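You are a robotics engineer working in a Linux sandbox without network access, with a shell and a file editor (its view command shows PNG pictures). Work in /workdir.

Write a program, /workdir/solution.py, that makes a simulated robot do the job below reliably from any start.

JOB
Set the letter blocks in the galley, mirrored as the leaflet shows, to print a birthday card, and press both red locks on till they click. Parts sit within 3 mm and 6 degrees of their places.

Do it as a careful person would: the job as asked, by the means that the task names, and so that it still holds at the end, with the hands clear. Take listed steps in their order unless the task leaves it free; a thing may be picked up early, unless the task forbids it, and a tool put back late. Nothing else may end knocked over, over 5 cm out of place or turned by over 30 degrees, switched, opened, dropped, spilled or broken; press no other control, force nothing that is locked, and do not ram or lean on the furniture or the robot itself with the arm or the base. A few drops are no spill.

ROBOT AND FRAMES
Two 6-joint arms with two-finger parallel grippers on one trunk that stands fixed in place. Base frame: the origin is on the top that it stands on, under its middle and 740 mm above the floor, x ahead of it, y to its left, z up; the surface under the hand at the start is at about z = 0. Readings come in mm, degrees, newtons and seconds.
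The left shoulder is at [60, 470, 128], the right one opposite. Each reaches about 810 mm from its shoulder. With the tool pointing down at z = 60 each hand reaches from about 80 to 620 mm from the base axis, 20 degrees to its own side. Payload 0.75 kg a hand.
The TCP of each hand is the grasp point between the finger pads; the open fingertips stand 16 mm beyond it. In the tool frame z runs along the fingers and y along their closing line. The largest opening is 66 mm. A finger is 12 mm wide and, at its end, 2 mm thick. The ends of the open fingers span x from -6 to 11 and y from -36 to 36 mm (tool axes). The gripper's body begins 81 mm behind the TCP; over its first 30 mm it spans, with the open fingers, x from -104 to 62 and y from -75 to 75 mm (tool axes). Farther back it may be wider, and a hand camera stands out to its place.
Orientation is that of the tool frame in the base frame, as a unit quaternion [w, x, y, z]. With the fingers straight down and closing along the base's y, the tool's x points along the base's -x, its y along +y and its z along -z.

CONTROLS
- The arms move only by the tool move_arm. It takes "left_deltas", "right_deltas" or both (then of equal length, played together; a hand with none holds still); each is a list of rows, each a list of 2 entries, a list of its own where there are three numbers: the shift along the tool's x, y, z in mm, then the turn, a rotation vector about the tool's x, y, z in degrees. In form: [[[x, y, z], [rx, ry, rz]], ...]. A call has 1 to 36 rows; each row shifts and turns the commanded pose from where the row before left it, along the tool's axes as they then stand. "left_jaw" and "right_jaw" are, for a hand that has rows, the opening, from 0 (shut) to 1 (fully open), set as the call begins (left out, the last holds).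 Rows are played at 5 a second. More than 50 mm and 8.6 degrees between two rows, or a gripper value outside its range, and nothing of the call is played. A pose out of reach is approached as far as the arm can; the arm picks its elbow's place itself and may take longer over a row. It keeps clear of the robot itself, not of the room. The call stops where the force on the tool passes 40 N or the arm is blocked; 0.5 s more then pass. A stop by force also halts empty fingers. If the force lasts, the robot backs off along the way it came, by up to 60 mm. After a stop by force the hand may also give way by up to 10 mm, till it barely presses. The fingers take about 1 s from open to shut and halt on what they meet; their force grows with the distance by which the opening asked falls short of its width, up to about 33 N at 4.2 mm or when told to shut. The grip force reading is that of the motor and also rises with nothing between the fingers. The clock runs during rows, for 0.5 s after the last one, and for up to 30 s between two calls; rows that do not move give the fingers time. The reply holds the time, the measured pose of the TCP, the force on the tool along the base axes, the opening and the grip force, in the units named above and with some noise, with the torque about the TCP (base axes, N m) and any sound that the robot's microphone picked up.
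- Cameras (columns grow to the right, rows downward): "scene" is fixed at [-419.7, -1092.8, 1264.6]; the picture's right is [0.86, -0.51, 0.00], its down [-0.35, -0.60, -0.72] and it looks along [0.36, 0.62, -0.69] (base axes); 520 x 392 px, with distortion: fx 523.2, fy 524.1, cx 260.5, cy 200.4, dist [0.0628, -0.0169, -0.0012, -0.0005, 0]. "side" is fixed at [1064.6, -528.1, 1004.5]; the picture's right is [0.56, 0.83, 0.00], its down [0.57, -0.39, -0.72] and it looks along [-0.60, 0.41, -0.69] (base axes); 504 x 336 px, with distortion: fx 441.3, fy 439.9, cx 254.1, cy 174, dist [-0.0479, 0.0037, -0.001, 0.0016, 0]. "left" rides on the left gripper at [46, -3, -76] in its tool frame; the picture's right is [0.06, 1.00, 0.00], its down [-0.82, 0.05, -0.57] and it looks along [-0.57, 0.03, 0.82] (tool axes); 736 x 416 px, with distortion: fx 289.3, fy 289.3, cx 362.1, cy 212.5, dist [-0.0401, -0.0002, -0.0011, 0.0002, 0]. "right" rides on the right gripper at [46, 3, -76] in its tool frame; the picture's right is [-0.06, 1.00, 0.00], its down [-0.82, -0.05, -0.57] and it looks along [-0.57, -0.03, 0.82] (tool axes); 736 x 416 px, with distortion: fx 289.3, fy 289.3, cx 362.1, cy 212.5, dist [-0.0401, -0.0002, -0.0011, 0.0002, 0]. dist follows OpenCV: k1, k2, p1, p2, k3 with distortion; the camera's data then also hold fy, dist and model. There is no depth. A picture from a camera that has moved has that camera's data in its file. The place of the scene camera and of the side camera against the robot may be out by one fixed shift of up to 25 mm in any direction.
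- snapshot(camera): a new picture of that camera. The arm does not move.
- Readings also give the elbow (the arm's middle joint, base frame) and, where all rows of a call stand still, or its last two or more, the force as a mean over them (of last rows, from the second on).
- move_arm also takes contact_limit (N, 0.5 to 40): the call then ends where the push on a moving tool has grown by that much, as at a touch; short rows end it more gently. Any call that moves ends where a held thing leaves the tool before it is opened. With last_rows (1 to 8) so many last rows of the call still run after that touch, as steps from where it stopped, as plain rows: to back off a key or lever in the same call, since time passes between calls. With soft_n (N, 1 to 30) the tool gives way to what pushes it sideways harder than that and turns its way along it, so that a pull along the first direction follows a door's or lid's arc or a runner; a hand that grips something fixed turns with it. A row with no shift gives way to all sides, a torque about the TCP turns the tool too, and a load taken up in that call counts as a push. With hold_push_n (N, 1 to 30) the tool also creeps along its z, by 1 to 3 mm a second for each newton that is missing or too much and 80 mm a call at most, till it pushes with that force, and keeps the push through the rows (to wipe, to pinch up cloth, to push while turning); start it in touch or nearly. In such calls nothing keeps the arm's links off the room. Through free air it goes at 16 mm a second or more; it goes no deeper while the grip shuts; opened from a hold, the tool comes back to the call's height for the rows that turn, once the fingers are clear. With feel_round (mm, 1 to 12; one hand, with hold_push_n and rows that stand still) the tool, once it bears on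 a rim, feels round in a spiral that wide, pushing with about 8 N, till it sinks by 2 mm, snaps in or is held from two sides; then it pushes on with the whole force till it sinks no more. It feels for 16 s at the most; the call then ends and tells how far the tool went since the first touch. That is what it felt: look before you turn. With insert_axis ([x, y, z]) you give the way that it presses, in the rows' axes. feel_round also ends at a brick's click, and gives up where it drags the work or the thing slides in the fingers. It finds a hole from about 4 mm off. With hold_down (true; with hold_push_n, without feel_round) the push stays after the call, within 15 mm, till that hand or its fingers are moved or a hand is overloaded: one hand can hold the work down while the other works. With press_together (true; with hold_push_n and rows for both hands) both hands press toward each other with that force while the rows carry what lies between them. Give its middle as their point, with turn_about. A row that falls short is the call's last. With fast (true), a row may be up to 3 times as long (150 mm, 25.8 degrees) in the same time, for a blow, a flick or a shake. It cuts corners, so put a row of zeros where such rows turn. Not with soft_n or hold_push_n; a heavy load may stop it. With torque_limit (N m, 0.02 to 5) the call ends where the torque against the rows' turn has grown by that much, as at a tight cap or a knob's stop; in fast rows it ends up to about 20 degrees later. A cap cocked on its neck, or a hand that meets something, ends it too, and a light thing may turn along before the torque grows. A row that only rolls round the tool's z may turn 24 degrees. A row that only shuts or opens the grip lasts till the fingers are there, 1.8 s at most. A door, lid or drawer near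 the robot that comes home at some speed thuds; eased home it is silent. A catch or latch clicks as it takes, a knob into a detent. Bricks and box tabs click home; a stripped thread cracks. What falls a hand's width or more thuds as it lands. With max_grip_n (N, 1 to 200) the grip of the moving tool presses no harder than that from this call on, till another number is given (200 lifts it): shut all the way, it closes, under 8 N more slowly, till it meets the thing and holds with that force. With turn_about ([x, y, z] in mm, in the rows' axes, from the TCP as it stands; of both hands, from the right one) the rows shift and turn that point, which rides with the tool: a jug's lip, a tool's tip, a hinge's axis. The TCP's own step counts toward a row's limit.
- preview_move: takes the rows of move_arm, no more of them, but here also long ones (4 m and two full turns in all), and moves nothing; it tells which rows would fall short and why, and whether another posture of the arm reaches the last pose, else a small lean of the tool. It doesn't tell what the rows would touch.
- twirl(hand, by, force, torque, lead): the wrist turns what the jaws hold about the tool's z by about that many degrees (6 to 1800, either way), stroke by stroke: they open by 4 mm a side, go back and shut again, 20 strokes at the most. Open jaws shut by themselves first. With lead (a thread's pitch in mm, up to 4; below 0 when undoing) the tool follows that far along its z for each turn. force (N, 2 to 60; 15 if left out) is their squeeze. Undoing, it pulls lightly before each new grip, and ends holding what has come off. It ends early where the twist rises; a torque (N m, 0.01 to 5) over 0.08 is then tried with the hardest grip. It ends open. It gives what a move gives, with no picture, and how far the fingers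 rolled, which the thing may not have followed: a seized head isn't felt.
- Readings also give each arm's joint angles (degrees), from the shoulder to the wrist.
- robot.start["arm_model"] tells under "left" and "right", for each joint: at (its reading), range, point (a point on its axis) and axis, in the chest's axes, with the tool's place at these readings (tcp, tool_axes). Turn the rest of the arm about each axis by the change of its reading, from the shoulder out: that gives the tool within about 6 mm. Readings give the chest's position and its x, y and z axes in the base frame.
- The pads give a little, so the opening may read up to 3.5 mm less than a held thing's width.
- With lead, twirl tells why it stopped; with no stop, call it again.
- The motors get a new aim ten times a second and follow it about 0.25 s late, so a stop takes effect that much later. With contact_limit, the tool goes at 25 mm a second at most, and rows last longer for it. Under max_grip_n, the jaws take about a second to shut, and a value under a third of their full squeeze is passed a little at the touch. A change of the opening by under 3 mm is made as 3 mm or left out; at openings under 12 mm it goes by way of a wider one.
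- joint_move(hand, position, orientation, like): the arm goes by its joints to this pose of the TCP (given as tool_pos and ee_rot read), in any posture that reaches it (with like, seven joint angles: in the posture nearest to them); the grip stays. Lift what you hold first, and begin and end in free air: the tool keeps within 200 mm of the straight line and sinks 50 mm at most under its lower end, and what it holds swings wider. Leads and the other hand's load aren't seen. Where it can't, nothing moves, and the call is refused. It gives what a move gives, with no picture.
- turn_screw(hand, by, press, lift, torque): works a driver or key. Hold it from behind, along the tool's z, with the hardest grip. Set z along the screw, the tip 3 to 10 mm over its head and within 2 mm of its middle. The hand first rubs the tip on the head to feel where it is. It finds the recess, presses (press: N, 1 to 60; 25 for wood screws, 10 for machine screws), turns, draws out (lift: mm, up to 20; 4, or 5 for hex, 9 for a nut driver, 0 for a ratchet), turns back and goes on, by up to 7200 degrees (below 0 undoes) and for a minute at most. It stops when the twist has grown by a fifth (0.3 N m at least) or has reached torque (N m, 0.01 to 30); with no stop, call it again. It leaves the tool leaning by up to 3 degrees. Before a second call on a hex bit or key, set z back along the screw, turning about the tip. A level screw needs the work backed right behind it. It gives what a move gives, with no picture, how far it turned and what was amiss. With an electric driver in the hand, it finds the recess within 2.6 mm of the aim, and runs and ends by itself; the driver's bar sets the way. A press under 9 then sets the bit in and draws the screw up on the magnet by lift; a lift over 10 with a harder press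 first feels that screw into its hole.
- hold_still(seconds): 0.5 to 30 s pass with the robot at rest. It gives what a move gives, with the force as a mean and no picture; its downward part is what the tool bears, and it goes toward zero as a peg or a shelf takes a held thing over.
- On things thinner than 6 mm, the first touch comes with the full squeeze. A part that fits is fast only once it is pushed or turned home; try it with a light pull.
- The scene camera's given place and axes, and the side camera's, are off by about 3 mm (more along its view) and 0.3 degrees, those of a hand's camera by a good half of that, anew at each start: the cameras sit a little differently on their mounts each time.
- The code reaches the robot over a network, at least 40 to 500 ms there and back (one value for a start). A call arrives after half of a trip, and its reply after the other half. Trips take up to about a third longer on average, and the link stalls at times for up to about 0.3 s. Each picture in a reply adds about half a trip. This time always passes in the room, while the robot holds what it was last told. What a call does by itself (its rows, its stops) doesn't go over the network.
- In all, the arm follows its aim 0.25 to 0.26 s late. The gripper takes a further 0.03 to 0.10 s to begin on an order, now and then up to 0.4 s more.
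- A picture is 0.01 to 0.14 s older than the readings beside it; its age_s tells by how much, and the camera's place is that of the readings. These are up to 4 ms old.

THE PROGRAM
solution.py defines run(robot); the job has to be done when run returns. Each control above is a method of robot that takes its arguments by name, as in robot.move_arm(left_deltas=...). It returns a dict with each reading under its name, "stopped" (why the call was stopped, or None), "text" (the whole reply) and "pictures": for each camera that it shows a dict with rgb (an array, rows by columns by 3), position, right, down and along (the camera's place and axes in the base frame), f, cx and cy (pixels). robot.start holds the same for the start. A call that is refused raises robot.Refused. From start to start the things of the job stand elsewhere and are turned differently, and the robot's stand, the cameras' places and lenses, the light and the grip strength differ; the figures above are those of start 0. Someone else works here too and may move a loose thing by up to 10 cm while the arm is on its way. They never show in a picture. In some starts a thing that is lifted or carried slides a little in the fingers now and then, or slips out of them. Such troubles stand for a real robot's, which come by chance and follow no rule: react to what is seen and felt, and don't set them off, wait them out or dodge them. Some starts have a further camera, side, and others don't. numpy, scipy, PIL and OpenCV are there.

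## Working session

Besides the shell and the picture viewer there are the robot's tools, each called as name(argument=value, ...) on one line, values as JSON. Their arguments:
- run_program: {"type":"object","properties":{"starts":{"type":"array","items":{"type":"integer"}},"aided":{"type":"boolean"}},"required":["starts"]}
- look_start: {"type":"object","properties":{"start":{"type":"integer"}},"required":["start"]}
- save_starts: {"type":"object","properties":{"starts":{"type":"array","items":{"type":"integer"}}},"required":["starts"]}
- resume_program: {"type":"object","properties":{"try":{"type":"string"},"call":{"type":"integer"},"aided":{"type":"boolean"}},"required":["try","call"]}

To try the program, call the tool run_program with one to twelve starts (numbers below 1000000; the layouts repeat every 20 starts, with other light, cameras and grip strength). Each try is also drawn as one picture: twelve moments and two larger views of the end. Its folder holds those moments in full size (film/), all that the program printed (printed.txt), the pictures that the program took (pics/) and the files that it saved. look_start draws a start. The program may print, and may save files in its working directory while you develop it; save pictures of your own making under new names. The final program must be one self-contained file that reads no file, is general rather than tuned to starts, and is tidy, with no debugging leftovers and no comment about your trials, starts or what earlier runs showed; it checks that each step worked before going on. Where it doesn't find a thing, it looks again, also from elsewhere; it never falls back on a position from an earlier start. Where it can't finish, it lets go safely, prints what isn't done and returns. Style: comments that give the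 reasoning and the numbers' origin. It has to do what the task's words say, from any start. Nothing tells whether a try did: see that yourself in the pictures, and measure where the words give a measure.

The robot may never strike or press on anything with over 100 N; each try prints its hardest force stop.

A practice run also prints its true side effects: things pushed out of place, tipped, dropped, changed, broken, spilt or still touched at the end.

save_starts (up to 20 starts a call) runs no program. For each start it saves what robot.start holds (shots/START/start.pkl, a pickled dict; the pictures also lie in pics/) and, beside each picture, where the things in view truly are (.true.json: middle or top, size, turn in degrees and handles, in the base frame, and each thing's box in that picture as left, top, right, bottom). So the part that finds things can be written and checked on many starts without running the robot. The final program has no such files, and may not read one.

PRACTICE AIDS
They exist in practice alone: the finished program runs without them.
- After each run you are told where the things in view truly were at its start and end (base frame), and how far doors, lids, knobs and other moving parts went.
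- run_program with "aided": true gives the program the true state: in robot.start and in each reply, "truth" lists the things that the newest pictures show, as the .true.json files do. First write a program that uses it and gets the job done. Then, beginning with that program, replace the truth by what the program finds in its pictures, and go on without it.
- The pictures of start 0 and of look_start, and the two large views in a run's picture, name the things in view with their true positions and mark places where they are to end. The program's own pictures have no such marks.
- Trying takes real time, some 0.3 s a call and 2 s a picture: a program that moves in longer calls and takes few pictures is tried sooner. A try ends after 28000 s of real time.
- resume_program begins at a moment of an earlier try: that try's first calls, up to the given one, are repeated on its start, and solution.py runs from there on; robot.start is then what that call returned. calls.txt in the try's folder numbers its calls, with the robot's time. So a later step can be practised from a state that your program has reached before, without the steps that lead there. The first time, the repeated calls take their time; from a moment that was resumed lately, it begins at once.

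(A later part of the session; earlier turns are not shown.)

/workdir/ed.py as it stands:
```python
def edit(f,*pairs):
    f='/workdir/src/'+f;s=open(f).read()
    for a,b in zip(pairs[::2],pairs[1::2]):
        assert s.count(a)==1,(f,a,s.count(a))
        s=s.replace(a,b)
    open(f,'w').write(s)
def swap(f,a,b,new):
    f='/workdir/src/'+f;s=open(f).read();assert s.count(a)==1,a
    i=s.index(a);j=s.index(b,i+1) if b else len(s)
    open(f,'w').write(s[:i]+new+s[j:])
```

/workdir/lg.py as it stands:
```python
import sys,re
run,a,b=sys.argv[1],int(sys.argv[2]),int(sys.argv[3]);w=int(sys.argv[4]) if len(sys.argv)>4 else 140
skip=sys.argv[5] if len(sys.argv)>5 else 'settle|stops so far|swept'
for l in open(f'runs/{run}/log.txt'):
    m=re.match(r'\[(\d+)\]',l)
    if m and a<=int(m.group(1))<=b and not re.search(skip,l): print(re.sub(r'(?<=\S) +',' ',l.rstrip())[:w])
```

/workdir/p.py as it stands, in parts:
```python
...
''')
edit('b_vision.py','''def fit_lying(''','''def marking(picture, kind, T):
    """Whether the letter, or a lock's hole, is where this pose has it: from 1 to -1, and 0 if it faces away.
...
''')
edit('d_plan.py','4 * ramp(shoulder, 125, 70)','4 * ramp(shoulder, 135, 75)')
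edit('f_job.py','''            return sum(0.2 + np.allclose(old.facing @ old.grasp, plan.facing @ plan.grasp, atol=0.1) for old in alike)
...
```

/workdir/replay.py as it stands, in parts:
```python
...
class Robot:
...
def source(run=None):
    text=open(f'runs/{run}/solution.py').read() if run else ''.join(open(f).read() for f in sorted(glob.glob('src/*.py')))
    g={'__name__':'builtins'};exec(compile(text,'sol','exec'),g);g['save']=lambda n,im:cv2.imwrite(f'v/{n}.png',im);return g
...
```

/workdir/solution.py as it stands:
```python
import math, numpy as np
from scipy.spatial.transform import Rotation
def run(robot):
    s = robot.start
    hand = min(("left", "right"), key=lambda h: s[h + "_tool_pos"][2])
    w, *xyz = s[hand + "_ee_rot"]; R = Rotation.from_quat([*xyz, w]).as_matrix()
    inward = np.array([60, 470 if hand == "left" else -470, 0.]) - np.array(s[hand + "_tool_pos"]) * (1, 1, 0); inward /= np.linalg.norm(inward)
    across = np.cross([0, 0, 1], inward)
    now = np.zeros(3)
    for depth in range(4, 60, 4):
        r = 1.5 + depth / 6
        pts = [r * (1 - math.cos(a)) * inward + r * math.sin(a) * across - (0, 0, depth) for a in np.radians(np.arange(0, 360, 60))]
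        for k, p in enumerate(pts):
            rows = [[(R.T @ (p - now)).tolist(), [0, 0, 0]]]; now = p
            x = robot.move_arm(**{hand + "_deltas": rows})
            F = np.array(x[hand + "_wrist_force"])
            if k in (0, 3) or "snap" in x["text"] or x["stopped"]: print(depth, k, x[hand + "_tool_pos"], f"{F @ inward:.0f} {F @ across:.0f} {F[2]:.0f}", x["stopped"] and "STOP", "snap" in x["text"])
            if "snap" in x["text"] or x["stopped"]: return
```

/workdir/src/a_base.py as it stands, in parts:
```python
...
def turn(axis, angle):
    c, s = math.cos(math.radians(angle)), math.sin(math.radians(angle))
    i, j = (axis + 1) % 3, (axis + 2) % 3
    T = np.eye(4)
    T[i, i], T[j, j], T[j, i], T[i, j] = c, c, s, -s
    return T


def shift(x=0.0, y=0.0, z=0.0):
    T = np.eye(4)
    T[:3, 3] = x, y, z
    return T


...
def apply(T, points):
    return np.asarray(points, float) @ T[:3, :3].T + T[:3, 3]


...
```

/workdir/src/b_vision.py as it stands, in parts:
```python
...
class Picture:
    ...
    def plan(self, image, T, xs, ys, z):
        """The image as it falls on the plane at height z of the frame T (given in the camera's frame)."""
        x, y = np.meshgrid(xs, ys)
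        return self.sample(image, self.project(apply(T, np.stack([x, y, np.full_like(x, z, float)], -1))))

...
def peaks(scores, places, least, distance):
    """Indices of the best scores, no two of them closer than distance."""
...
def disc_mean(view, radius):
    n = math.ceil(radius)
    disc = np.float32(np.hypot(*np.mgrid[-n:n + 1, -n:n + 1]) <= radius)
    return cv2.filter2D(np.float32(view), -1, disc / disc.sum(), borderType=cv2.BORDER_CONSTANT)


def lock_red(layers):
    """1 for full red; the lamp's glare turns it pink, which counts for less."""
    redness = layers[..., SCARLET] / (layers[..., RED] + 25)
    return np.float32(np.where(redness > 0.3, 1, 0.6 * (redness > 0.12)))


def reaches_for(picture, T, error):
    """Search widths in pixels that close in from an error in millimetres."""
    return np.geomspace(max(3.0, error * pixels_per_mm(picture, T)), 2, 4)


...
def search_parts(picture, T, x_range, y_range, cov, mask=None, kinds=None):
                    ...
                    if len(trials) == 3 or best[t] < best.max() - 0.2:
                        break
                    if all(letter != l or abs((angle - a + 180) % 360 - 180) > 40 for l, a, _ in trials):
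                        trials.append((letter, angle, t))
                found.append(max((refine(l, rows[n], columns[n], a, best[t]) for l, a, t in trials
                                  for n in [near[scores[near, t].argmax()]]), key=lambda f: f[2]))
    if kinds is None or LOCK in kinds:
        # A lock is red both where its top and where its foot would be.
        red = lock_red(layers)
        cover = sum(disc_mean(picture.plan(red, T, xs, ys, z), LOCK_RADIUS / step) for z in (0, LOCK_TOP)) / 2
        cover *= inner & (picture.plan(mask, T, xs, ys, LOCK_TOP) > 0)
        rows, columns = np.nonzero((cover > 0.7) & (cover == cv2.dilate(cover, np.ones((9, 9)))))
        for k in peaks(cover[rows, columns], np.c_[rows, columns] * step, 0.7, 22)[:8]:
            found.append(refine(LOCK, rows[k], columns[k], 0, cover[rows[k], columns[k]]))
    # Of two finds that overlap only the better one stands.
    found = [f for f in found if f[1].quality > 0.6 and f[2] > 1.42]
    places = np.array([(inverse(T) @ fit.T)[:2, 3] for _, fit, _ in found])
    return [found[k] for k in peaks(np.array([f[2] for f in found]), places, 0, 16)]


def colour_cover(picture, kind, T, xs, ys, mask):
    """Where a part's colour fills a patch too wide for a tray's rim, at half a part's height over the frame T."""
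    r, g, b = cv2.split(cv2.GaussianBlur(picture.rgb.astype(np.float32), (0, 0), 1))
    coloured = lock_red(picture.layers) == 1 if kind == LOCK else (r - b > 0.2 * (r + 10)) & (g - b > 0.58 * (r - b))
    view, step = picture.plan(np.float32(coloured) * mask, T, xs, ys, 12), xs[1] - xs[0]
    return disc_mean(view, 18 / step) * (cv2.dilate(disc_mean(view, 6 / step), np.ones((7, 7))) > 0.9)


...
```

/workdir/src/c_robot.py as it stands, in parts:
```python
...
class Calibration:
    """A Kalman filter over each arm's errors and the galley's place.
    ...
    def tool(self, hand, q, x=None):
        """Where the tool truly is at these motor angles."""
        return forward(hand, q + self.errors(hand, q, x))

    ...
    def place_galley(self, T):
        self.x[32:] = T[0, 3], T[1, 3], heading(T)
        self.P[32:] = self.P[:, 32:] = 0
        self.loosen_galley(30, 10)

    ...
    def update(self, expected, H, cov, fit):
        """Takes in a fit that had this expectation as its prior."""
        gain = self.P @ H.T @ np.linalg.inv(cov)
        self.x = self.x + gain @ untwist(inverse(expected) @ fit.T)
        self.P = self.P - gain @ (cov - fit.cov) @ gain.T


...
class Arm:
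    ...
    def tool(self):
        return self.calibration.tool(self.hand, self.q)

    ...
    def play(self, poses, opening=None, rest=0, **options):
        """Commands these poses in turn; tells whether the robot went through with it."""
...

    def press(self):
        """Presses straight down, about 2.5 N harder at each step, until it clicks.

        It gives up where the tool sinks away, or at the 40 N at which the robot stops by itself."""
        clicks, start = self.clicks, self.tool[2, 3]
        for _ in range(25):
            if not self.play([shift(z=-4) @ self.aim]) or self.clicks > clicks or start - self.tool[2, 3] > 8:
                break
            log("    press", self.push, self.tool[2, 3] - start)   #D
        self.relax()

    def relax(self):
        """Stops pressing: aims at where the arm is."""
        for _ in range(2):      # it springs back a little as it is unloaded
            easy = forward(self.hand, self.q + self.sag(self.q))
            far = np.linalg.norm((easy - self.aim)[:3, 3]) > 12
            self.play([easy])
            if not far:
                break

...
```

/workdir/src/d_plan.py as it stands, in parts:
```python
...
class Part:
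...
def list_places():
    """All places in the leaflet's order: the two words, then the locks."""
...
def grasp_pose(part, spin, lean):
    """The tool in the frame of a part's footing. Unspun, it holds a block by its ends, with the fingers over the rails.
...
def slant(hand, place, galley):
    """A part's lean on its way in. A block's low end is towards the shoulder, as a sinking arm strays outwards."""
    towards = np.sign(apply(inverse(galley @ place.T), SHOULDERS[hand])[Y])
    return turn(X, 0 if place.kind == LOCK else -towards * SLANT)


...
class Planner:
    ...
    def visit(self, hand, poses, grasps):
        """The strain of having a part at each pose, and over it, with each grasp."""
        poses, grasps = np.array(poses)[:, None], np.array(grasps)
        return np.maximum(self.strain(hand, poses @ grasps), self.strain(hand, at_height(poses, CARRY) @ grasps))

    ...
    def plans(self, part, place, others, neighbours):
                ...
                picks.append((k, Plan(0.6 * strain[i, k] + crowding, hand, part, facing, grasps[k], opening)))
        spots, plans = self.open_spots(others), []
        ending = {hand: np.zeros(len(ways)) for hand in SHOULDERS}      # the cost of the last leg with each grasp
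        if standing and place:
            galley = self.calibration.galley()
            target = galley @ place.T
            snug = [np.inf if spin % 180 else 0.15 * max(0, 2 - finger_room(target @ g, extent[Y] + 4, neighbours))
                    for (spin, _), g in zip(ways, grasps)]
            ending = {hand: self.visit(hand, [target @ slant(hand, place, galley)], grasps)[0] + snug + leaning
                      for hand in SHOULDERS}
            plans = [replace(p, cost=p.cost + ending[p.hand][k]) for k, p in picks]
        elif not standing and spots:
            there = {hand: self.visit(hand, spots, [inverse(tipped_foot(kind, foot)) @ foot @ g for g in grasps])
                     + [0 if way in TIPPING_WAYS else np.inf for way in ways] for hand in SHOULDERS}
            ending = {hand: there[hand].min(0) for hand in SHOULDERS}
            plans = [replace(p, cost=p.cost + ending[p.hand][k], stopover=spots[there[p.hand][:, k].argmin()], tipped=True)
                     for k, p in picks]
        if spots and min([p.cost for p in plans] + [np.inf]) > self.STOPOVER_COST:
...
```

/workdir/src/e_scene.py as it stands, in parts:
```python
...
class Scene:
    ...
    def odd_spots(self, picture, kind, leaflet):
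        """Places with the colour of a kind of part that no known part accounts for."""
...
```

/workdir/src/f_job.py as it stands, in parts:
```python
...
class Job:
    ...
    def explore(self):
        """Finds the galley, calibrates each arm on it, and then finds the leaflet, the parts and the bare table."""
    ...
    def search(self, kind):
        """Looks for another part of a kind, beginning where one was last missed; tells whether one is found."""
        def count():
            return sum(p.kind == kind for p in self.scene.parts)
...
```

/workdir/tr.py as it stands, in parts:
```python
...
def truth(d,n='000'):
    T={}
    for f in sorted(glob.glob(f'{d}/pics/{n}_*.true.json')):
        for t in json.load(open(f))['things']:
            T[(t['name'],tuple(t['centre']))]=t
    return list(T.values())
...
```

```bash
cd /workdir && python3 - <<'EOF'
from ed import *
swap('src/c_robot.py', '    def press(self):', '    def relax(self):', '''    def press(self):
        """Presses down, about 2.5 N harder at each round, until it clicks.

        An arm that is aimed straight down also pushes outwards, which jams a lock on its pin. So the aim stirs
        in a circle on the shoulder's side. It gives up where the tool sinks away, or at the robot's own stop of 40 N."""
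        clicks, start, aim = self.clicks, self.tool[Z, 3], self.aim
        inwards = turn(Z, self.q[0] + 180)
        for depth, angle in itertools.product(range(4, 60, 4), range(0, 360, 60)):
            radius = min(1.5 + depth / 6, 4)
            offset = apply(inwards, (radius, 0, -depth) - radius * turn(Z, angle)[:3, X])
            if not self.play([shift(*offset) @ aim]) or self.clicks > clicks or start - self.tool[Z, 3] > 8:
                break
            log("    press", self.push, self.tool[2, 3] - start)   #D
        self.relax()

''')
EOF
python3 lg.py 017_start43 78 166 170 'settle|move_arm|preview|snapshot' | cut -c1-150 | head -75
```

```text
[78] galley right doubt 0.6 q 0.91 n 505 ends 61/61 True [-0.56 -0.21 -0.24 -0.13 -0.18 -0.05]
[78] galley right doubt 26.3 q 1.00 n 789 ends 115/115 True [-0.13 -0.02 -0.55 -0.15 -0.08 0.03]
[78] galley right doubt 1.2 q 1.00 n 789 ends 115/115 True [-0.45 -0.27 -0.12 -0.01 -0.06 -0.05]
[78] galley right doubt 1.0 q 1.00 n 631 ends 93/93 True [-0.23 0.18 0.59 0.11 0.02 0.07]
[78] galley right doubt 0.8 q 1.00 n 562 ends 44/44 True [ 1.43 -0.23 1.13 0.03 -0.22 -0.17]
[78] galley right doubt 1.3 q 0.91 n 505 ends 61/61 True [ 0.78 -0.94 -0.48 -0.23 -0.38 0.01]
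[78] galley right doubt 0.8 q 0.95 n 433 ends 111/112 True [ 0.1 1.38 3.65 0.52 -0.11 0.02]
[78] galley right doubt 0.7 q 0.95 n 419 ends 57/57 True [ 0.42 1.27 1.35 0.42 -0.03 -0.02]
[78] galley right doubt 0.7 q 0.98 n 412 ends 22/22 True [ 0.92 -0.82 -0.49 -0.05 -0.13 -0.05]
[78] galley right doubt 0.8 q 0.90 n 411 ends 16/17 True [ 0.17 2.45 2.89 0.56 -0.09 0.08]
[78] galley right doubt 0.8 q 0.75 n 398 ends 29/29 True [ 0.72 0.54 1.34 0.26 -0.01 -0.1 ]
[78] galley right doubt 0.6 q 1.00 n 361 ends 93/93 True [-0.54 0.34 0.28 0.04 0.08 -0. ]
[78] galley right doubt 0.7 q 0.87 n 283 ends 93/93 True [-0.1 1.64 1.56 0.33 0.06 -0. ]
[78] calibration right [ 0.05 -0.04 0.77 2.16 -2.09 2.39 0.3 -0.76 -0.73 0.06 -1.98 0.5 -1.28 0.32 0.2 0.02] [ 341.3 -109.4 -13.72]
[78] leaflet [495.78 -0.04 0.57] spots 65
[78] parts A[363. 314. 6.]/88/1.60 H[386. 203. 8.]/17/1.59 A[457. 142. 2.]/-137/1.59 Y[343. 205. 3.]/-179/1.62 T[367. 135. 2.]/96/1.59 R[247. 147. 4.]
[78] == H, letter 1 of HAPPY left cost 1.83 lean 32 open 48 H [386.12 203.4 7.63]
[84] part H [ 5.02 -6.21 3.09 -0.14 0.17 0.69] z 10.8 score 1.70
[86] part H [-0.49 -0.25 -0.17 0.15 0.46 0.1 ] z 10.6 score 1.67
[92] gripped 32.7 34.0
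[94] held q 0.85 0.86 [ 0.89 -0.75 0.19 0.17 -1.41 -0.14]
[94] in hand [ 0.8 -0.75 0.82 0.17 -1.44 -0.14]
[97] held q 0.74 0.76 [ 1.4 -0.04 -0.53 0.01 -3.62 0. ]
[97] galley left doubt 1.9 q 0.99 n 325 ends 76/76 True [ 0.82 -1.68 0.95 -0.09 -0.12 0.32]
[99] held q 0.95 0.95 [ 0.23 0.03 -0.1 0. -1.21 0.01]
[99] galley left doubt 0.8 q 0.93 n 267 ends 63/63 True [ 0.4 -0.51 0.61 0.26 -0.17 0.23]
[104] dipped 3 1.0 [-1.59 -4.95 6.29 -0.67 -0.43 0.27]
[105] swept 0.5 [-1.68 -2.09 6.28 0.49 -0.54 0.04]
[106] swept 2 [-4.36 -0.32 3.87 -0.1 -0.39 -0.1 ]
[107] swept 3.5 [-4.4 -0.17 4.12 0.43 -0.84 -0.52]
[108] swept 5 [-5.07 -0.28 3.61 -0.43 -0.44 -0.59]
[109] swept 6.5 [-5.29 -0.39 3.79 -0.9 -0.52 -0.63]
[110] swept 8.5 [-6.73 0.35 3.76 -0.92 -0.41 -0.66]
[115] held q 0.97 0.97 [ 0.13 0.15 0.09 0. -1.19 0.01]
[115] galley left doubt 0.7 q 0.96 n 240 ends 52/52 True [ 0.56 0.25 0.88 0.17 -0.03 0.36]
[115] peck [-1.2 -0.86 3.6 -1.17 -1.81 -0.41]
[116] swept 0.5 [-1.79 -0.12 3.39 -1.17 -1.63 -0.13]
[117] swept 2 [-2.61 0.11 3.34 -0.87 -1.34 -0.03]
[118] swept 3.5 [-3.07 0.03 3.73 -0.18 -1.51 -0.28]
[119] swept 5 [-5.12 -0.03 3.31 -0.21 -0.56 -0.56]
[120] swept 6.5 [-5.25 -0.12 3.47 -0.64 -0.63 -0.72]
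[121] swept 8.5 [-6.81 -0.13 3.68 -1.02 -0.42 -0.73]
[126] held q 0.95 0.95 [ 0.2 0.2 -0.06 0. -1.58 0.01]
[126] galley left doubt 0.7 q 0.97 n 237 ends 49/49 True [ 0.04 0.12 0.52 0.15 -0.01 0.08]
[126] peck [-2.24 -0.91 3.52 -1.06 -1.89 -0.35]
[131] dipped 4 1.0 [-1.72 -6.02 6.33 0.02 -0.02 -0.04]
[132] swept 0.5 [-3.45 -2.72 5.9 -0.32 -0.55 -0.32]
[133] swept 2 [-4.49 0.31 3.87 0.7 -0.53 -0.13]
[134] swept 3.5 [-5.22 0.03 3.26 -0.31 -0.17 -0.13]
[135] swept 5 [-5.25 0.2 3.29 0.35 -0.71 -0.14]
[136] swept 6.5 [-5.16 -0.06 3.29 -0.37 -0.45 -0.64]
[137] swept 8.5 [-5.9 -0.17 3.46 -0.84 -0.5 -0.67]
[142] held q 0.94 0.95 [ 0.27 0.24 -0.11 0. -1.92 0.02]
[142] galley left doubt 0.7 q 0.95 n 235 ends 50/50 True [-0.26 0.23 0.5 0.13 -0.01 -0.01]
[142] peck [-1.39 -1. 3.39 -0.95 -1.24 -0.08]
[143] swept 0.5 [-1.96 -0.23 3.14 -0.58 -0.88 0.22]
[144] swept 2 [-2.06 -0.51 2.99 -0.39 -0.76 -0.09]
[146] held q 0.96 0.97 [ 0.43 0.29 -0.17 0. -2.44 0.01]
[146] galley left doubt 0.7 q 0.97 n 234 ends 47/47 True [ 0.04 0.02 0.27 0.1 -0. -0.02]
[146] peck [-2.04 -1.02 3.54 -0.39 -0.67 -0.05]
[151] dipped 5 1.0 [-1.79 -7.17 6.18 -0.05 -0.13 0.13]
[152] swept 0.5 [-3.43 -3.9 5.86 -0.38 -0.43 -0.28]
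[153] swept 2 [-3.86 0.12 3.83 0.86 -0.38 -0.02]
[154] swept 3.5 [-4.38 -0.62 3.4 -0.24 -0.42 -0.4 ]
[155] swept 5 [-5.55 0.23 2.66 0.86 -0.65 -0.4 ]
[157] held q 0.95 0.95 [ 0.1 0.34 -0.14 -0. -1.58 0. ]
[157] galley left doubt 0.7 q 0.97 n 225 ends 32/32 True [-0.26 0.23 0.26 0.05 -0.03 0.04]
[157] peck [-5.6 -0.9 2.72 0.72 -0.6 -0.39]
[159] held q 0.96 0.96 [ 0.24 0.34 -0.17 0. -1.98 0.01]
[159] galley left doubt 0.7 q 0.98 n 235 ends 51/51 True [ 0.14 -0.03 0.4 0.06 -0.01 -0.05]
[159] slide 1 [ 0.44 -1.02 2.84 -0.04 0.16 -0.02] [ 0.16 -0.08]
[161] sunk [ 0.68 -0.54 2.46 0.58 0. 0.06]
[166] galley left doubt 0.7 q 0.96 n 372 ends 76/76 True [-0.35 0.16 -0.43 -0.04 -0.12 -0.14]
[166] set H, letter 1 of HAPPY q 0.99 seen 1.00 [-0.1 -0.25 1.39 0.28 -0.82 -0.52]
[166] == A, letter 2 of HAPPY left cost 1.27 lean 32 open 48 A [362.55 314.24 5.88]Traceback (most recent call last):
  File "<stdin>", line 2, in <module>
  File "/workdir/ed.py", line 8, in swap
    f='/workdir/src/'+f;s=open(f).read();assert s.count(a)==1,a
                          ~~~~^^^
FileNotFoundError: [Errno 2] No such file or directory: '/workdir/src/src/c_robot.py'
```

```bash
cd /workdir && python3 - <<'EOF'
from ed import *
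swap('c_robot.py', '    def press(self):', '    def relax(self):', '''    def press(self):
        """Presses down, about 2.5 N harder at each round, until it clicks.

        An arm that is aimed straight down also pushes outwards, which jams a lock on its pin. So the aim stirs
        in a circle on the shoulder's side. It gives up where the tool sinks away, or at the robot's own stop of 40 N."""
        clicks, start, aim = self.clicks, self.tool[Z, 3], self.aim
        inwards = turn(Z, self.q[0] + 180)
        for depth, angle in itertools.product(range(4, 60, 4), range(0, 360, 60)):
            radius = min(1.5 + depth / 6, 4)
            offset = apply(inwards, (radius, 0, -depth) - radius * turn(Z, angle)[:3, X])
            if not self.play([shift(*offset) @ aim]) or self.clicks > clicks or start - self.tool[Z, 3] > 8:
                break
            log("    press", self.push, self.tool[2, 3] - start)   #D
        self.relax()

''')
EOF
cat > st.py <<'EOF'
import re,sys,glob,numpy as np
rows=[]
for run in sys.argv[1:]:
    t=open(f'{run}/log.txt').read()
    for seg in re.split(r'\n(?=\[\d+\] == )',t)[1:]:
        m=re.match(r'\[(\d+)\] == (.), letter \d of \w+ (\w+) cost ([\d.]+) lean (\d+)',seg)
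        if not m:continue
        num=lambda s:[float(x) for x in s.split()]
        d=[num(x) for x in re.findall(r'dipped \S+ \S+ \[([^\]]*)\]',seg)]
        if not d:continue
        P=[num(x) for x in re.findall(r'peck \[([^\]]*)\]',seg)]
        S=[num(x) for x in re.findall(r'sunk \[([^\]]*)\]',seg)]
        F=re.search(r'set \w, letter.*?\[([^\]]*)\]',seg);ih=re.search(r'in hand \[([^\]]*)\]',seg)
        rows.append((float(m[4]),int(m[5]),len(d),len(P),seg.count('swept'),d[0][2],min(p[2] for p in P) if P else 9,S[-1][2] if S else np.nan,num(F[1])[2] if F else np.nan,num(ih[1])[2],'SETBACK' in seg,run[5:],m[1]))
R=np.array([r[:11] for r in rows],float)
for l in (0,8,16,24,32):
    k=R[:,1]==l;print('lean',l,k.sum(),'cost dips pecks sweeps dz pz sunk set inhand fail',np.nanmean(R[k],0)[[0,2,3,4,5,6,7,8,9,10]].round(2))
for r in rows:
    if r[3]>2 or r[10]:print(r)
EOF
python3 st.py runs/015* runs/016* runs/017* 2>&1 | grep -v Warn
```

```text
lean 0 64 cost dips pecks sweeps dz pz sunk set inhand fail [0.01 1.16 1.23 2.66 5.29 1.83 0.2  0.78 1.22 0.03]
lean 8 14 cost dips pecks sweeps dz pz sunk set inhand fail [0.57 1.   1.   2.57 4.76 1.1  0.55 0.68 0.93 0.  ]
lean 16 7 cost dips pecks sweeps dz pz sunk set inhand fail [0.54 1.   1.   3.43 5.33 1.86 0.95 0.75 0.66 0.  ]
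lean 24 3 cost dips pecks sweeps dz pz sunk set inhand fail [1.25 1.67 3.   8.   5.39 2.35 4.51 0.58 0.93 0.33]
lean 32 3 cost dips pecks sweeps dz pz sunk set inhand fail [ 1.41  2.33  4.   20.67  5.74  3.21  2.17  0.82  1.35  0.33]
(0.0, 0, 6, 6, 0, 22.9, 14.66, nan, nan, 2.23, True, '015_start24', '221')
(0.0, 0, 6, 6, 0, 18.54, 22.38, nan, nan, 2.38, True, '015_start26', '164')
(1.83, 32, 3, 5, 24, 6.29, 2.72, 2.46, 1.39, 0.82, False, '017_start43', '78')
(1.27, 32, 3, 6, 36, 6.21, 4.37, nan, nan, 1.83, True, '017_start43', '166')
(1.08, 24, 3, 6, 19, 4.79, 2.13, 4.51, nan, 1.13, True, '017_start43', '844')
```

```bash
cd /workdir && python3 lg.py 017_start43 178 235 170 'settle|move_arm|preview|snapshot|galley left' | cut -c1-100 | head -32; echo;  python3 lg.py 017_start43 844 931 170 'settle|move_arm|preview|snapshot' | cut -c1-120 | head -60
```

```text
[178] held q 0.76 0.78 [ 0.54 -0.38 0.04 -0.26 -0.13 -0.26]
[178] in hand [-0.43 -0.38 1.83 -0.26 0.2 -0.26]
[181] held q 0.79 0.78 [ 1.05 -0.11 -0.61 0.02 -2.62 -0.01]
[183] held q 0.88 0.88 [ 0.64 -0.14 -0.22 0.01 -1.62 0. ]
[189] dipped 3 1.0 [-1.87 -5.64 6.21 0.02 -0.62 -0.14]
[190] swept 0.5 [-3.69 -2.88 5.67 -0.57 -0.07 -0.02]
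[191] swept 2 [-3.78 0.42 4.03 0.64 -0.18 -0.36]
[192] swept 3.5 [-4.2 0.41 3.9 0.83 -0.27 -0.17]
[193] swept 5 [-4.77 0.32 4.36 -0.47 -0.29 -0.25]
[194] swept 6.5 [-5.88 0.37 4.33 0.59 -0.57 -0.5 ]
[195] swept 8.5 [-7.02 0.04 4.21 -0.35 -0.22 -0.72]
[200] held q 0.88 0.88 [ 0.53 -0.14 -0.09 0.01 -1.32 0.01]
[200] peck [-2.28 -0.4 6.49 -0.07 -0.81 0.02]
[201] swept 0.5 [-3.95 0.49 3.89 0.48 -0.21 0.04]
[202] swept 2 [-3.84 0.53 3.75 1.05 -0.64 -0.12]
[203] swept 3.5 [-3.91 -0.13 4.23 -0.57 -0.22 -0.44]
[204] swept 5 [-4.61 0.46 3.94 -0.09 -0.43 -0.4 ]
[205] swept 6.5 [-5.17 0.23 4.26 -0.81 -0.54 -0.78]
[206] swept 8.5 [-6.47 0.18 4.1 -0.89 -0.42 -0.93]
[211] held q 0.87 0.86 [ 0.24 -0.14 0.07 0. -0.6 0.02]
[211] peck [-2.28 -0.55 4.49 -1.31 -1.32 0.16]
[217] dipped 4 1.0 [-1.25 -5.44 5.84 -0.03 0.21 -0.08]
[218] swept 0.5 [-2.95 -2.84 5.49 -0.41 -0.32 -0.24]
[219] swept 2 [-3.08 0.56 3.44 0.99 -0.17 -0.16]
[220] swept 3.5 [-3.28 0.44 3.73 -0.29 -0.46 -0.61]
[221] swept 5 [-4.08 0.39 3.81 0.01 -0.54 -0.38]
[222] swept 6.5 [-4.24 0.16 4.03 -0.71 -0.65 -0.76]
[223] swept 8.5 [-6.22 0.44 4.19 -0.96 -0.31 -0.85]
[228] held q 0.87 0.87 [ 0.41 -0.14 0.1 0. -1.07 0.02]
[228] peck [-1.28 -0.76 4.37 -1.34 -1.18 -0.37]
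[229] swept 0.5 [-1.81 -0.16 4.23 -1.22 -1.03 -0.22]
[230] swept 2 [-2.53 0.29 4.24 -0.9 -0.63 -0.24]

[844] galley right doubt 0.8 q 0.97 n 205 ends 31/31 True [-0.49 -0.07 -0.32 -0.05 0.03 0.07]
[844] set A, letter 7 of BIRTHDAY q 0.97 seen 1.00 [ 0.09 -0.11 0.88 0.4 -0.49 0. ]
[844] set D, letter 6 of BIRTHDAY q 0.99 seen 1.00 [ 0.28 -0.26 1.07 -0.01 -0.88 0.14]
[844] == Y, letter 8 of BIRTHDAY left cost 1.08 lean 24 open 48 Y [344.1 198.8 8.07]
[850] part Y [ 4.5 -3.92 -0.31 0.51 -0.78 -0.78] z 7.7 score 1.74
[852] part Y [-0.04 -0.24 -0.51 -0.18 -0.21 -0.04] z 7.2 score 1.65
[855] gripped 32.7 34.0
[857] held q 0.78 0.86 [ 2.1 -0.07 -1.26 0.01 -3.68 0.12]
[857] in hand [-0.9 -0.07 1.13 0.01 -3.09 0.12]
[860] held q 0.74 0.73 [ 0.27 -0.04 0.46 -0. -0.67 -0. ]
[860] galley left doubt 0.9 q 0.89 n 140 ends 25/30 True [-0.62 -0.41 -0.01 -0.04 -0.02 0.21]
[862] held q 0.80 0.80 [-0.56 -0.04 0.86 0. 1.59 -0.01]
[862] galley left doubt 0.8 q 0.87 n 128 ends 20/25 True [ 0.2 -0.24 0.09 -0. -0.04 0.03]
[872] dipped 3 1.0 [-2.25 -6.67 4.79 -0.72 0.44 0.07]
[873] swept 0.5 [-2.17 -2.41 4.29 -0.77 -0.15 0.03]
[874] swept 2 [-2.71 0.4 3.26 0.05 0.07 -0.04]
[875] swept 3.5 [-2.51 0.5 3.26 0.16 0.08 -0.01]
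[876] swept 5 [-2.26 0.01 2.16 -0.82 -0.3 -0.27]
[878] held q 0.80 0.82 [-0.61 -0.04 1.01 0. 1.65 -0.01]
[878] galley left doubt 0.8 q 0.90 n 129 ends 21/24 True [ 0.23 0.05 -0.17 0.03 0.02 0.06]
[878] peck [-3.18 -0.51 2.38 -1.1 -0.13 -0.12]
[880] held q 0.80 0.82 [-0.69 -0.04 0.91 0. 1.78 -0.01]
[880] galley left doubt 0.8 q 0.90 n 131 ends 24/27 True [-0.19 0.15 0.03 0.02 0. 0.04]
[880] slide 1 [ 1.04 -2.41 5.62 -0.82 0.11 0.07] [-0.21 0.13]
[883] sunk [ 1.76 -0.33 3.77 0.36 0.19 -0.03]
[884] swept 0.5 [ 0.53 -0.1 1.68 -0.21 -0.45 0.18]
[886] held q 0.81 0.82 [-0.53 -0.02 0.86 0. 1.37 -0.01]
[886] galley left doubt 0.8 q 0.89 n 133 ends 23/25 True [ 0.25 0.36 -0.08 0.03 0.02 0.04]
[886] peck [ 0.1 -0.74 3.07 -0.4 -0.22 0.25]
[893] dipped 4 1.0 [-1.61 -8.12 5.29 -0.19 0.69 -0. ]
[894] swept 0.5 [-2.3 -2.13 4.31 -0.58 -0.18 -0.05]
[895] swept 2 [-3.04 0.17 4.08 0.15 0.02 -0.24]
[896] swept 3.5 [-2.98 0.23 4.22 0.25 -0.07 -0.09]
[897] swept 5 [-4.09 -0.63 1.84 -0.86 -0.22 -0.39]
[899] held q 0.80 0.81 [-0.57 -0.03 0.93 0. 1.38 -0.01]
[899] galley left doubt 0.8 q 0.93 n 129 ends 22/23 True [-0.13 -0.04 0.23 0.01 -0. -0.06]
[899] peck [-4.15 -0.72 2.41 -0.99 0.01 -0.18]
[901] held q 0.80 0.80 [-0.51 -0.03 0.87 0. 1.2 -0.01]
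[901] galley left doubt 0.8 q 0.88 n 133 ends 22/27 True [-0.13 -0.05 -0.07 0.01 0.01 0.02]
[901] slide 1 [ 1.67 -2.35 5.15 -0.52 0.09 0.15] [-0.11 -0.05]
[903] sunk [ 1.81 -2.18 4.38 -0.2 0. -0.01]
[904] swept 0.5 [ 1.12 -1.42 3.99 -0.55 -0.16 -0. ]
[905] swept 2 [-2.91 -0.23 6.77 -0.06 0.94 -0.15]
[906] swept 3.5 [-2.44 -0.32 2.51 -0.4 0.06 -0.36]
[908] held q 0.80 0.82 [-0.59 -0.03 0.83 0. 1.38 -0.02]
[908] galley left doubt 0.8 q 0.90 n 131 ends 23/26 True [ 0.05 -0.12 -0.05 0.02 0.01 -0. ]
[908] peck [-2.17 -2.17 6.39 -0.84 0.08 -0.25]
[914] dipped 5 1.0 [-1.36 -9.03 5.28 -0.21 0.2 -0.19]
[915] swept 0.5 [-2.91 -3.57 4.45 -0.58 -0.09 -0.59]
[916] swept 2 [-2.52 -0.16 3.69 0.45 0.07 0.11]
[917] swept 3.5 [-2.05 -0. 1.5 -0.27 -0.37 -0.19]
[919] held q 0.80 0.80 [-0.58 -0.03 0.93 0. 1.25 -0.02]
[919] galley left doubt 0.8 q 0.89 n 131 ends 22/26 True [-0.06 0.14 -0.12 0.02 0.02 -0.03]
[919] peck [-1.76 -2.26 6.32 -0.81 -0.29 0.03]
[920] swept 0.5 [-3.91 -0.89 5.23 -0.19 0.32 -0.38]
[921] swept 2 [-2.41 -1.16 4.09 -0.21 0.1 -0.13]
[922] swept 3.5 [-2.82 0.26 3.53 0.51 0.06 -0.21]
[923] swept 5 [-3.09 -0.2 2.03 -0.64 -0.3 -0.14]
[925] held q 0.80 0.80 [-0.59 -0.03 0.92 0. 1.24 -0.02]
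[925] galley left doubt 0.8 q 0.92 n 130 ends 22/24 True [-0.08 -0.05 0.03 0.01 0.01 -0.03]
```

```bash
cd /workdir && cat t_plan2.py; cat tr.py; cat ed.py
```

```text
from replay import *
g,job,r=replay('015_start25',stop=73,quiet=True,g={**source(),'log':0} and source())
globals().update({k:v for k,v in g.items() if not k.startswith('__')})
print(len(job.scene.parts),job.planner.leaflet,len(job.planner.free_spots))
import time
for kind,face in (('I',turn(Y,90)),('A',turn(X,90)),('H',turn(X,180)),(LOCK,turn(X,90))):
  for xy in ((462,-376),(300,300),(200,-150)):
    o=[]
    for yaw in range(0,360,60):
        part=Part(kind,lowest_at(kind,shift(*xy)@turn(Z,yaw)@face,0));t=time.time()
        P=job.planner.plans(part,job.scene.places[0],[],[])
        o.append('NONE' if not P else f"{P[0].hand[0]}{'T' if P[0].tipped else 's'}{P[0].cost:.1f}")
    print(kind,xy,*o,f'{time.time()-t:.1f}s')
import json,glob,pickle
def truth(d,n='000'):
    T={}
    for f in sorted(glob.glob(f'{d}/pics/{n}_*.true.json')):
        for t in json.load(open(f))['things']:
            T[(t['name'],tuple(t['centre']))]=t
    return list(T.values())
if __name__=='__main__':
  for i in range(20):
    s=pickle.load(open(f'shots/{i}/start.pkl','rb'))
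    print('==',i,list(s['pictures']),s['left_tool_pos'],s['right_tool_pos'],s['chest position'],s['arm_model']['left']['point'][1],s['arm_model']['right']['point'][1])
    print('; '.join(f"{t['name'].replace('letter ','').replace(' block','')} {[int(c) for c in t['centre']]} y{t['yaw']:.0f}"+(f" TILT{t['tilt']} {t['size']} {t['foot_top_z']}" if t['tilt'] else '') for t in truth(f'shots/{i}')))
def edit(f,*pairs):
    f='/workdir/src/'+f;s=open(f).read()
    for a,b in zip(pairs[::2],pairs[1::2]):
        assert s.count(a)==1,(f,a,s.count(a))
        s=s.replace(a,b)
    open(f,'w').write(s)
def swap(f,a,b,new):
    f='/workdir/src/'+f;s=open(f).read();assert s.count(a)==1,a
    i=s.index(a);j=s.index(b,i+1) if b else len(s)
    open(f,'w').write(s[:i]+new+s[j:])
```

```bash
cd /workdir && cat > t_plan3.py <<'EOF'
from replay import *
from tr import truth
g=source();globals().update({k:v for k,v in g.items() if not k.startswith('__')})
ways=[(s,l) for s in (0,180) for l in Planner.LEANS]
for i in range(20):
    T=[t for t in truth(f'shots/{i}') if 'galley' in t['name']][0]
    cal=Calibration();G=shift(*T['centre'][:2])@turn(Z,T['yaw']);cal.place_galley(G);P=Planner(cal);P.leaflet=np.array([495.,0,0.57])
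    o=[]
    for place in list_places():
        part=Part(place.kind,np.eye(4));gr=[grasp_pose(part,s,l) for s,l in ways];best=[]
        for h in SHOULDERS:
            c=P.visit(h,[G@place.T@slant(h,place,G)],gr)[0]+np.array([(l/32)**2 for _,l in ways]);best.append(c.min())
        o.append(min(best))
    print(i,T['centre'][:2],T['yaw'],' '.join(f'{c:.1f}' for c in o))
EOF
python3 t_plan3.py
```

```text
0 [269.0, -50.0] 154.0 0.0 0.0 0.0 0.0 0.0 0.0 0.0 0.0 0.0 0.0 0.0 0.0 0.0 0.0 0.0
1 [333.0, -78.0] -172.0 0.0 0.0 0.0 0.0 0.0 0.0 0.0 0.0 0.0 0.0 0.0 0.0 0.0 0.0 0.3
2 [203.0, 14.0] -17.0 0.0 0.0 0.0 0.0 0.0 0.0 0.0 0.0 0.0 0.0 0.0 0.0 0.0 0.0 0.4
3 [338.0, -114.0] -14.0 0.0 0.0 0.0 0.0 0.0 0.0 0.0 0.0 0.0 0.0 0.0 0.0 0.0 0.0 0.0
4 [271.0, 59.0] 162.0 0.0 0.0 0.0 0.0 0.0 0.0 0.0 0.0 0.0 0.0 0.0 0.0 0.0 0.0 0.0
5 [293.0, 69.0] 172.0 0.0 0.0 0.0 0.0 0.0 0.0 0.0 0.0 0.0 0.0 0.0 0.0 0.0 0.0 0.0
6 [263.0, 64.0] -177.0 0.0 0.0 0.0 0.0 0.0 0.0 0.0 0.0 0.0 0.0 0.0 0.0 0.0 0.0 0.0
7 [298.0, -17.0] -34.0 0.0 0.0 0.0 0.0 0.0 0.0 0.0 0.0 0.0 0.0 0.0 0.0 0.0 0.0 0.0
8 [289.0, 60.0] -170.0 0.0 0.0 0.0 0.0 0.0 0.0 0.0 0.0 0.0 0.0 0.0 0.0 0.0 0.0 0.0
9 [278.0, 15.0] -4.0 0.0 0.0 0.0 0.0 0.0 0.0 0.0 0.0 0.0 0.0 0.0 0.0 0.0 0.0 0.0
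10 [316.0, -20.0] 176.0 0.0 0.0 0.0 0.0 0.0 0.0 0.0 0.0 0.0 0.0 0.0 0.0 0.1 0.0 0.5
11 [326.0, 90.0] 8.0 0.0 0.0 0.0 0.0 0.0 0.0 0.0 0.0 0.0 0.0 0.0 0.0 0.0 0.0 0.0
12 [273.0, 5.0] -19.0 0.0 0.0 0.0 0.0 0.0 0.0 0.0 0.0 0.0 0.0 0.0 0.0 0.0 0.0 0.0
13 [284.0, 26.0] -136.0 0.0 0.0 0.0 0.0 0.0 0.0 0.0 0.0 0.0 0.0 0.0 0.0 0.0 0.0 0.0
14 [344.0, 17.0] -87.0 0.0 0.1 0.1 0.0 0.0 0.0 0.0 0.0 0.0 0.0 0.0 0.0 0.0 0.0 0.0
15 [311.0, -16.0] -177.0 0.0 0.0 0.0 0.0 0.0 0.0 0.0 0.0 0.0 0.0 0.0 0.0 0.0 0.1 0.3
16 [321.0, 6.0] 1.0 0.0 0.0 0.0 0.0 0.0 0.1 0.1 0.0 0.0 0.0 0.0 0.0 0.0 0.0 0.0
17 [223.0, -28.0] -12.0 0.0 0.0 0.0 0.0 0.0 0.0 0.0 0.0 0.0 0.0 0.0 0.0 0.0 0.0 0.0
18 [312.0, -12.0] 1.0 0.0 0.0 0.0 0.0 0.0 0.1 0.0 0.0 0.0 0.0 0.0 0.0 0.0 0.0 0.0
19 [340.0, -9.0] -21.0 0.3 0.1 0.0 0.0 0.0 0.0 0.0 0.0 0.0 0.0 0.0 0.0 0.0 0.0 0.0
```

```bash
cd /workdir && python3 - <<'EOF'
import cv2,numpy as np
ims=[]
for i in range(20):
    im=cv2.imread(f'shots/{i}/pics/000_scene.png');h,w=im.shape[:2];im=cv2.resize(im[int(h*.15):int(h*.85),int(w*.15):int(w*.9)],(390,274));cv2.putText(im,str(i),(3,15),0,0.6,(0,255,255),2);ims.append(im)
cv2.imwrite('v/m.png',np.vstack([np.hstack(ims[i:i+4]) for i in range(0,20,4)]))
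EOF
```

```text
(no output)
```

View /workdir/v/m.png

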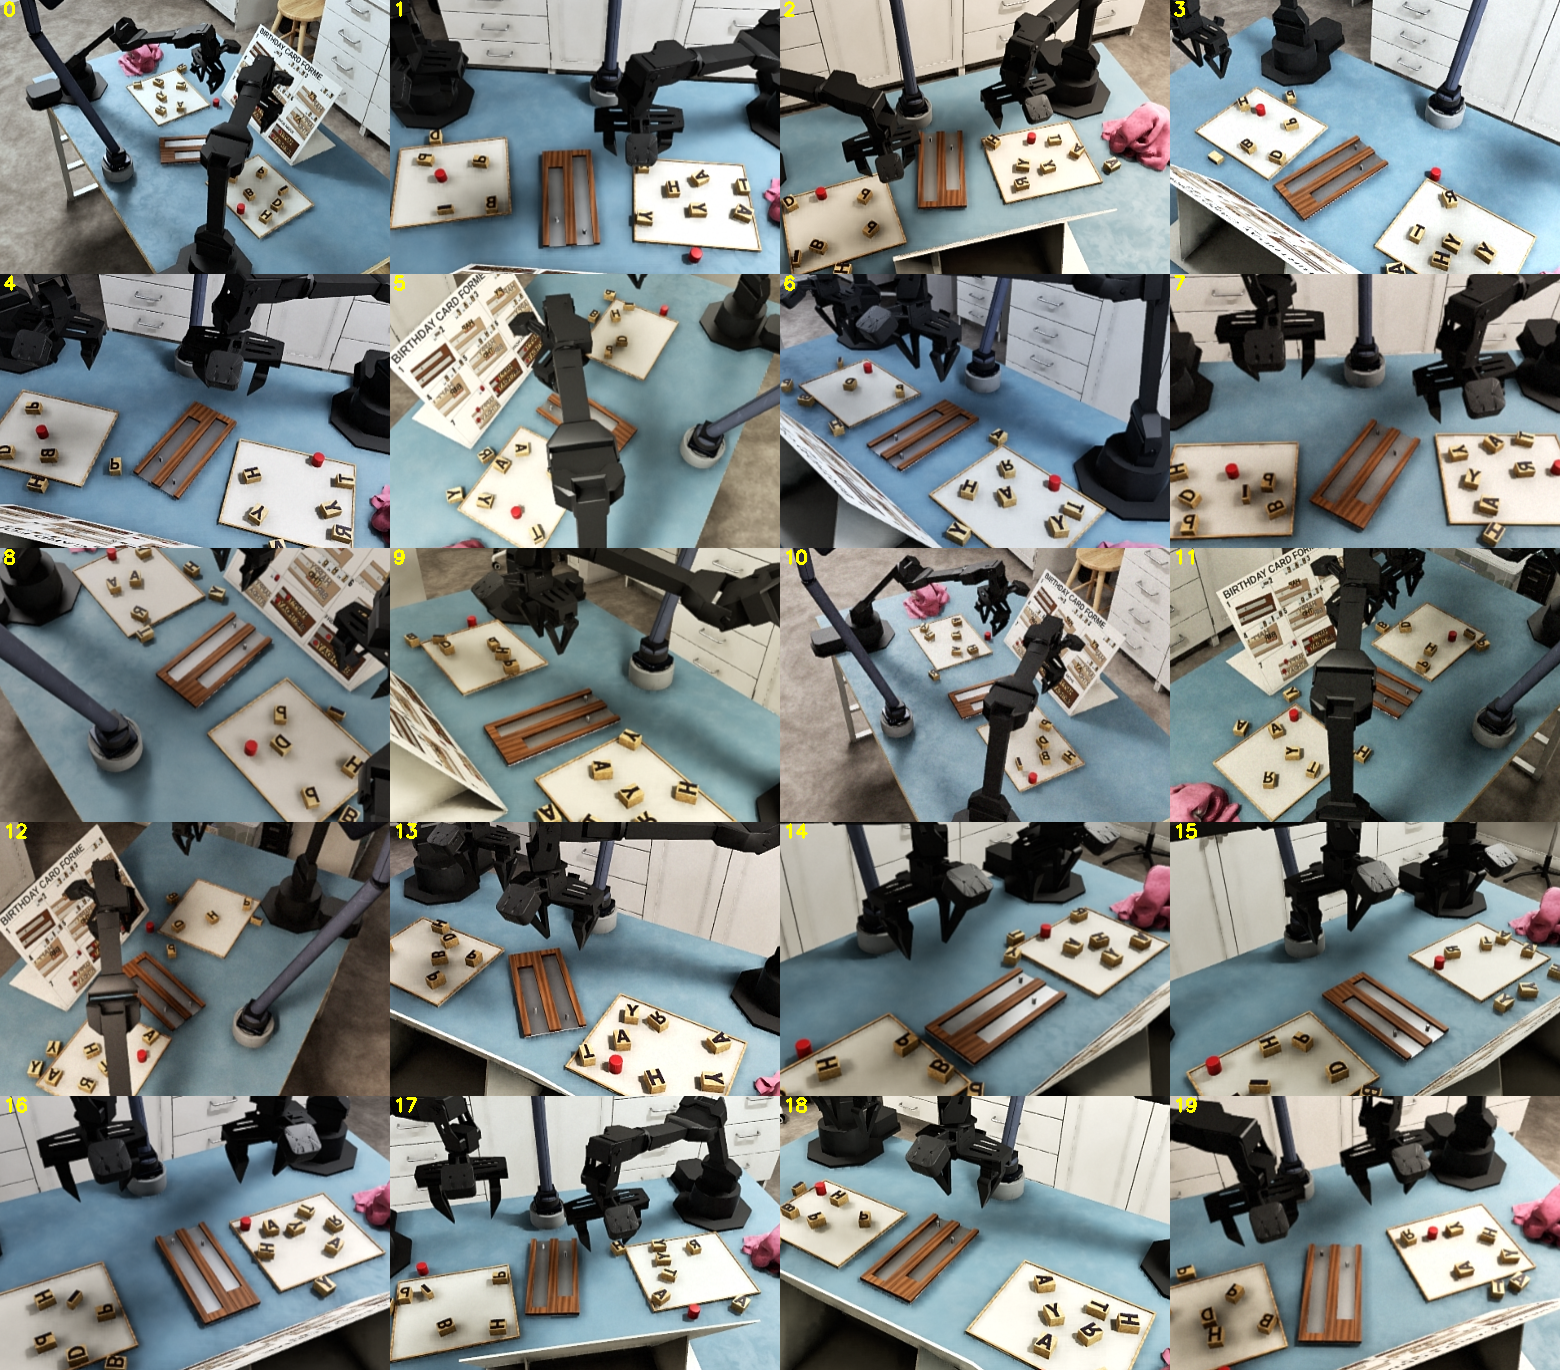

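```bash
cd /workdir && python3 - <<'EOF'
from ed import *
edit('b_vision.py',
'''def reaches_for(picture, T, error):''',
'''def stands_alone(view, step):
    """False in and at patches that are far larger than a part, such as a cloth: a part fills a fifth of this disc."""
    return disc_mean(view > 0, 45 / step) < 0.45


def reaches_for(picture, T, error):''',
'''        red = lock_red(layers)
        cover = sum(disc_mean(picture.plan(red, T, xs, ys, z), LOCK_RADIUS / step) for z in (0, LOCK_TOP)) / 2
        cover *= inner & (picture.plan(mask, T, xs, ys, LOCK_TOP) > 0)
''',
'''        foot, top = (picture.plan(lock_red(layers), T, xs, ys, z) for z in (0, LOCK_TOP))
        cover = disc_mean(foot + top, LOCK_RADIUS / step) / 2
        cover *= inner & (picture.plan(mask, T, xs, ys, LOCK_TOP) > 0) & stands_alone(top, step)
''',
'''        for k in peaks(cover[rows, columns], np.c_[rows, columns] * step, 0.7, 22)[:8]:''',
'''        for k in peaks(cover[rows, columns], np.c_[rows, columns] * step, 0.7, 22):''',
'''    coloured = lock_red(picture.layers) == 1 if kind == LOCK else (r - b > 0.2 * (r + 10)) & (g - b > 0.58 * (r - b))
    view, step = picture.plan(np.float32(coloured) * mask, T, xs, ys, 12), xs[1] - xs[0]
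    return disc_mean(view, 18 / step) * (cv2.dilate(disc_mean(view, 6 / step), np.ones((7, 7))) > 0.9)''',
'''    coloured = lock_red(picture.layers) if kind == LOCK else (r - b > 0.2 * (r + 10)) & (g - b > 0.58 * (r - b))
    view, step = picture.plan(np.float32(coloured) * mask, T, xs, ys, 12), xs[1] - xs[0]
    solid = cv2.dilate(disc_mean(view, 6 / step), np.ones((7, 7))) > 0.9
    return disc_mean(view, 18 / step) * solid * stands_alone(view, step)''')
edit('d_plan.py',
'''            ending = {hand: self.visit(hand, [target @ slant(hand, place, galley)], grasps)[0] + snug + leaning
                      for hand in SHOULDERS}''',
'''            # A stretched or leaning arm moves too coarsely for the channel, so here awkwardness counts threefold.
            ending = {hand: 3 * (self.visit(hand, [target @ slant(hand, place, galley)], grasps)[0] + leaning) + snug
                      for hand in SHOULDERS}''')
EOF
cat > t_lock.py <<'EOF'
"""explore replay with the current src: parts found, and odd spots for a lock"""
from replay import *
from tr import truth
for run in sys.argv[1:]:
    g=source();g['log']=lambda *a:0
    r=Robot(run);job=g['Job'](g['_Spy'](r));S=[]
    old=g['Job'].take_stock
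    def ts(self,p,l):S.extend(p);return old(self,p,l)
    g['Job'].take_stock=ts
    try:job.explore()
    except End as e:print(run,'END',e);continue
    odd={k:[s.round().tolist() for p in S for s in job.scene.odd_spots(p,k,job.planner.leaflet)] for k in ('lock','H')}
    print(run,''.join(sorted(p.kind[0] for p in job.scene.parts)),[p.T[:2,3].round() for p in job.scene.parts if p.kind=='lock'],odd)
EOF
time python3 t_lock.py 017_start48 017_start43 016_start48 2>&1 | cut -c1-700
```

```text
017_start48 AABDHHIPPRTYYll [array([285., 464.]), array([ 215., -160.])] {'lock': [[330.0, 606.0], [308.0, 516.0], [216.0, 544.0], [397.0, 618.0], [271.0, 620.0], [285.0, 518.0], [366.0, 571.0], [354.0, 617.0], [396.0, 619.0], [240.0, 539.0]], 'H': []}
017_start43 AABDHHPPRTYYll [array([ 289., -399.]), array([198.,  83.])] {'lock': [[436.0, 476.0], [312.0, 522.0], [350.0, 372.0], [422.0, 449.0], [348.0, 373.0], [286.0, 381.0], [364.0, 405.0], [436.0, 447.0], [353.0, 395.0], [395.0, 431.0], [347.0, 435.0], [372.0, 412.0], [270.0, 410.0], [348.0, 372.0], [330.0, 389.0], [290.0, 391.0], [342.0, 388.0], [378.0, 408.0], [302.0, 382.0]], 'H': [[465.0, -371.0], [465.0, -369.0], [467.0, -369.0], [466.0, -366.0]]}
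016_start48 END 71 preview_move
real	0m53.198s
user	1m4.711s
sys	0m5.099s
```

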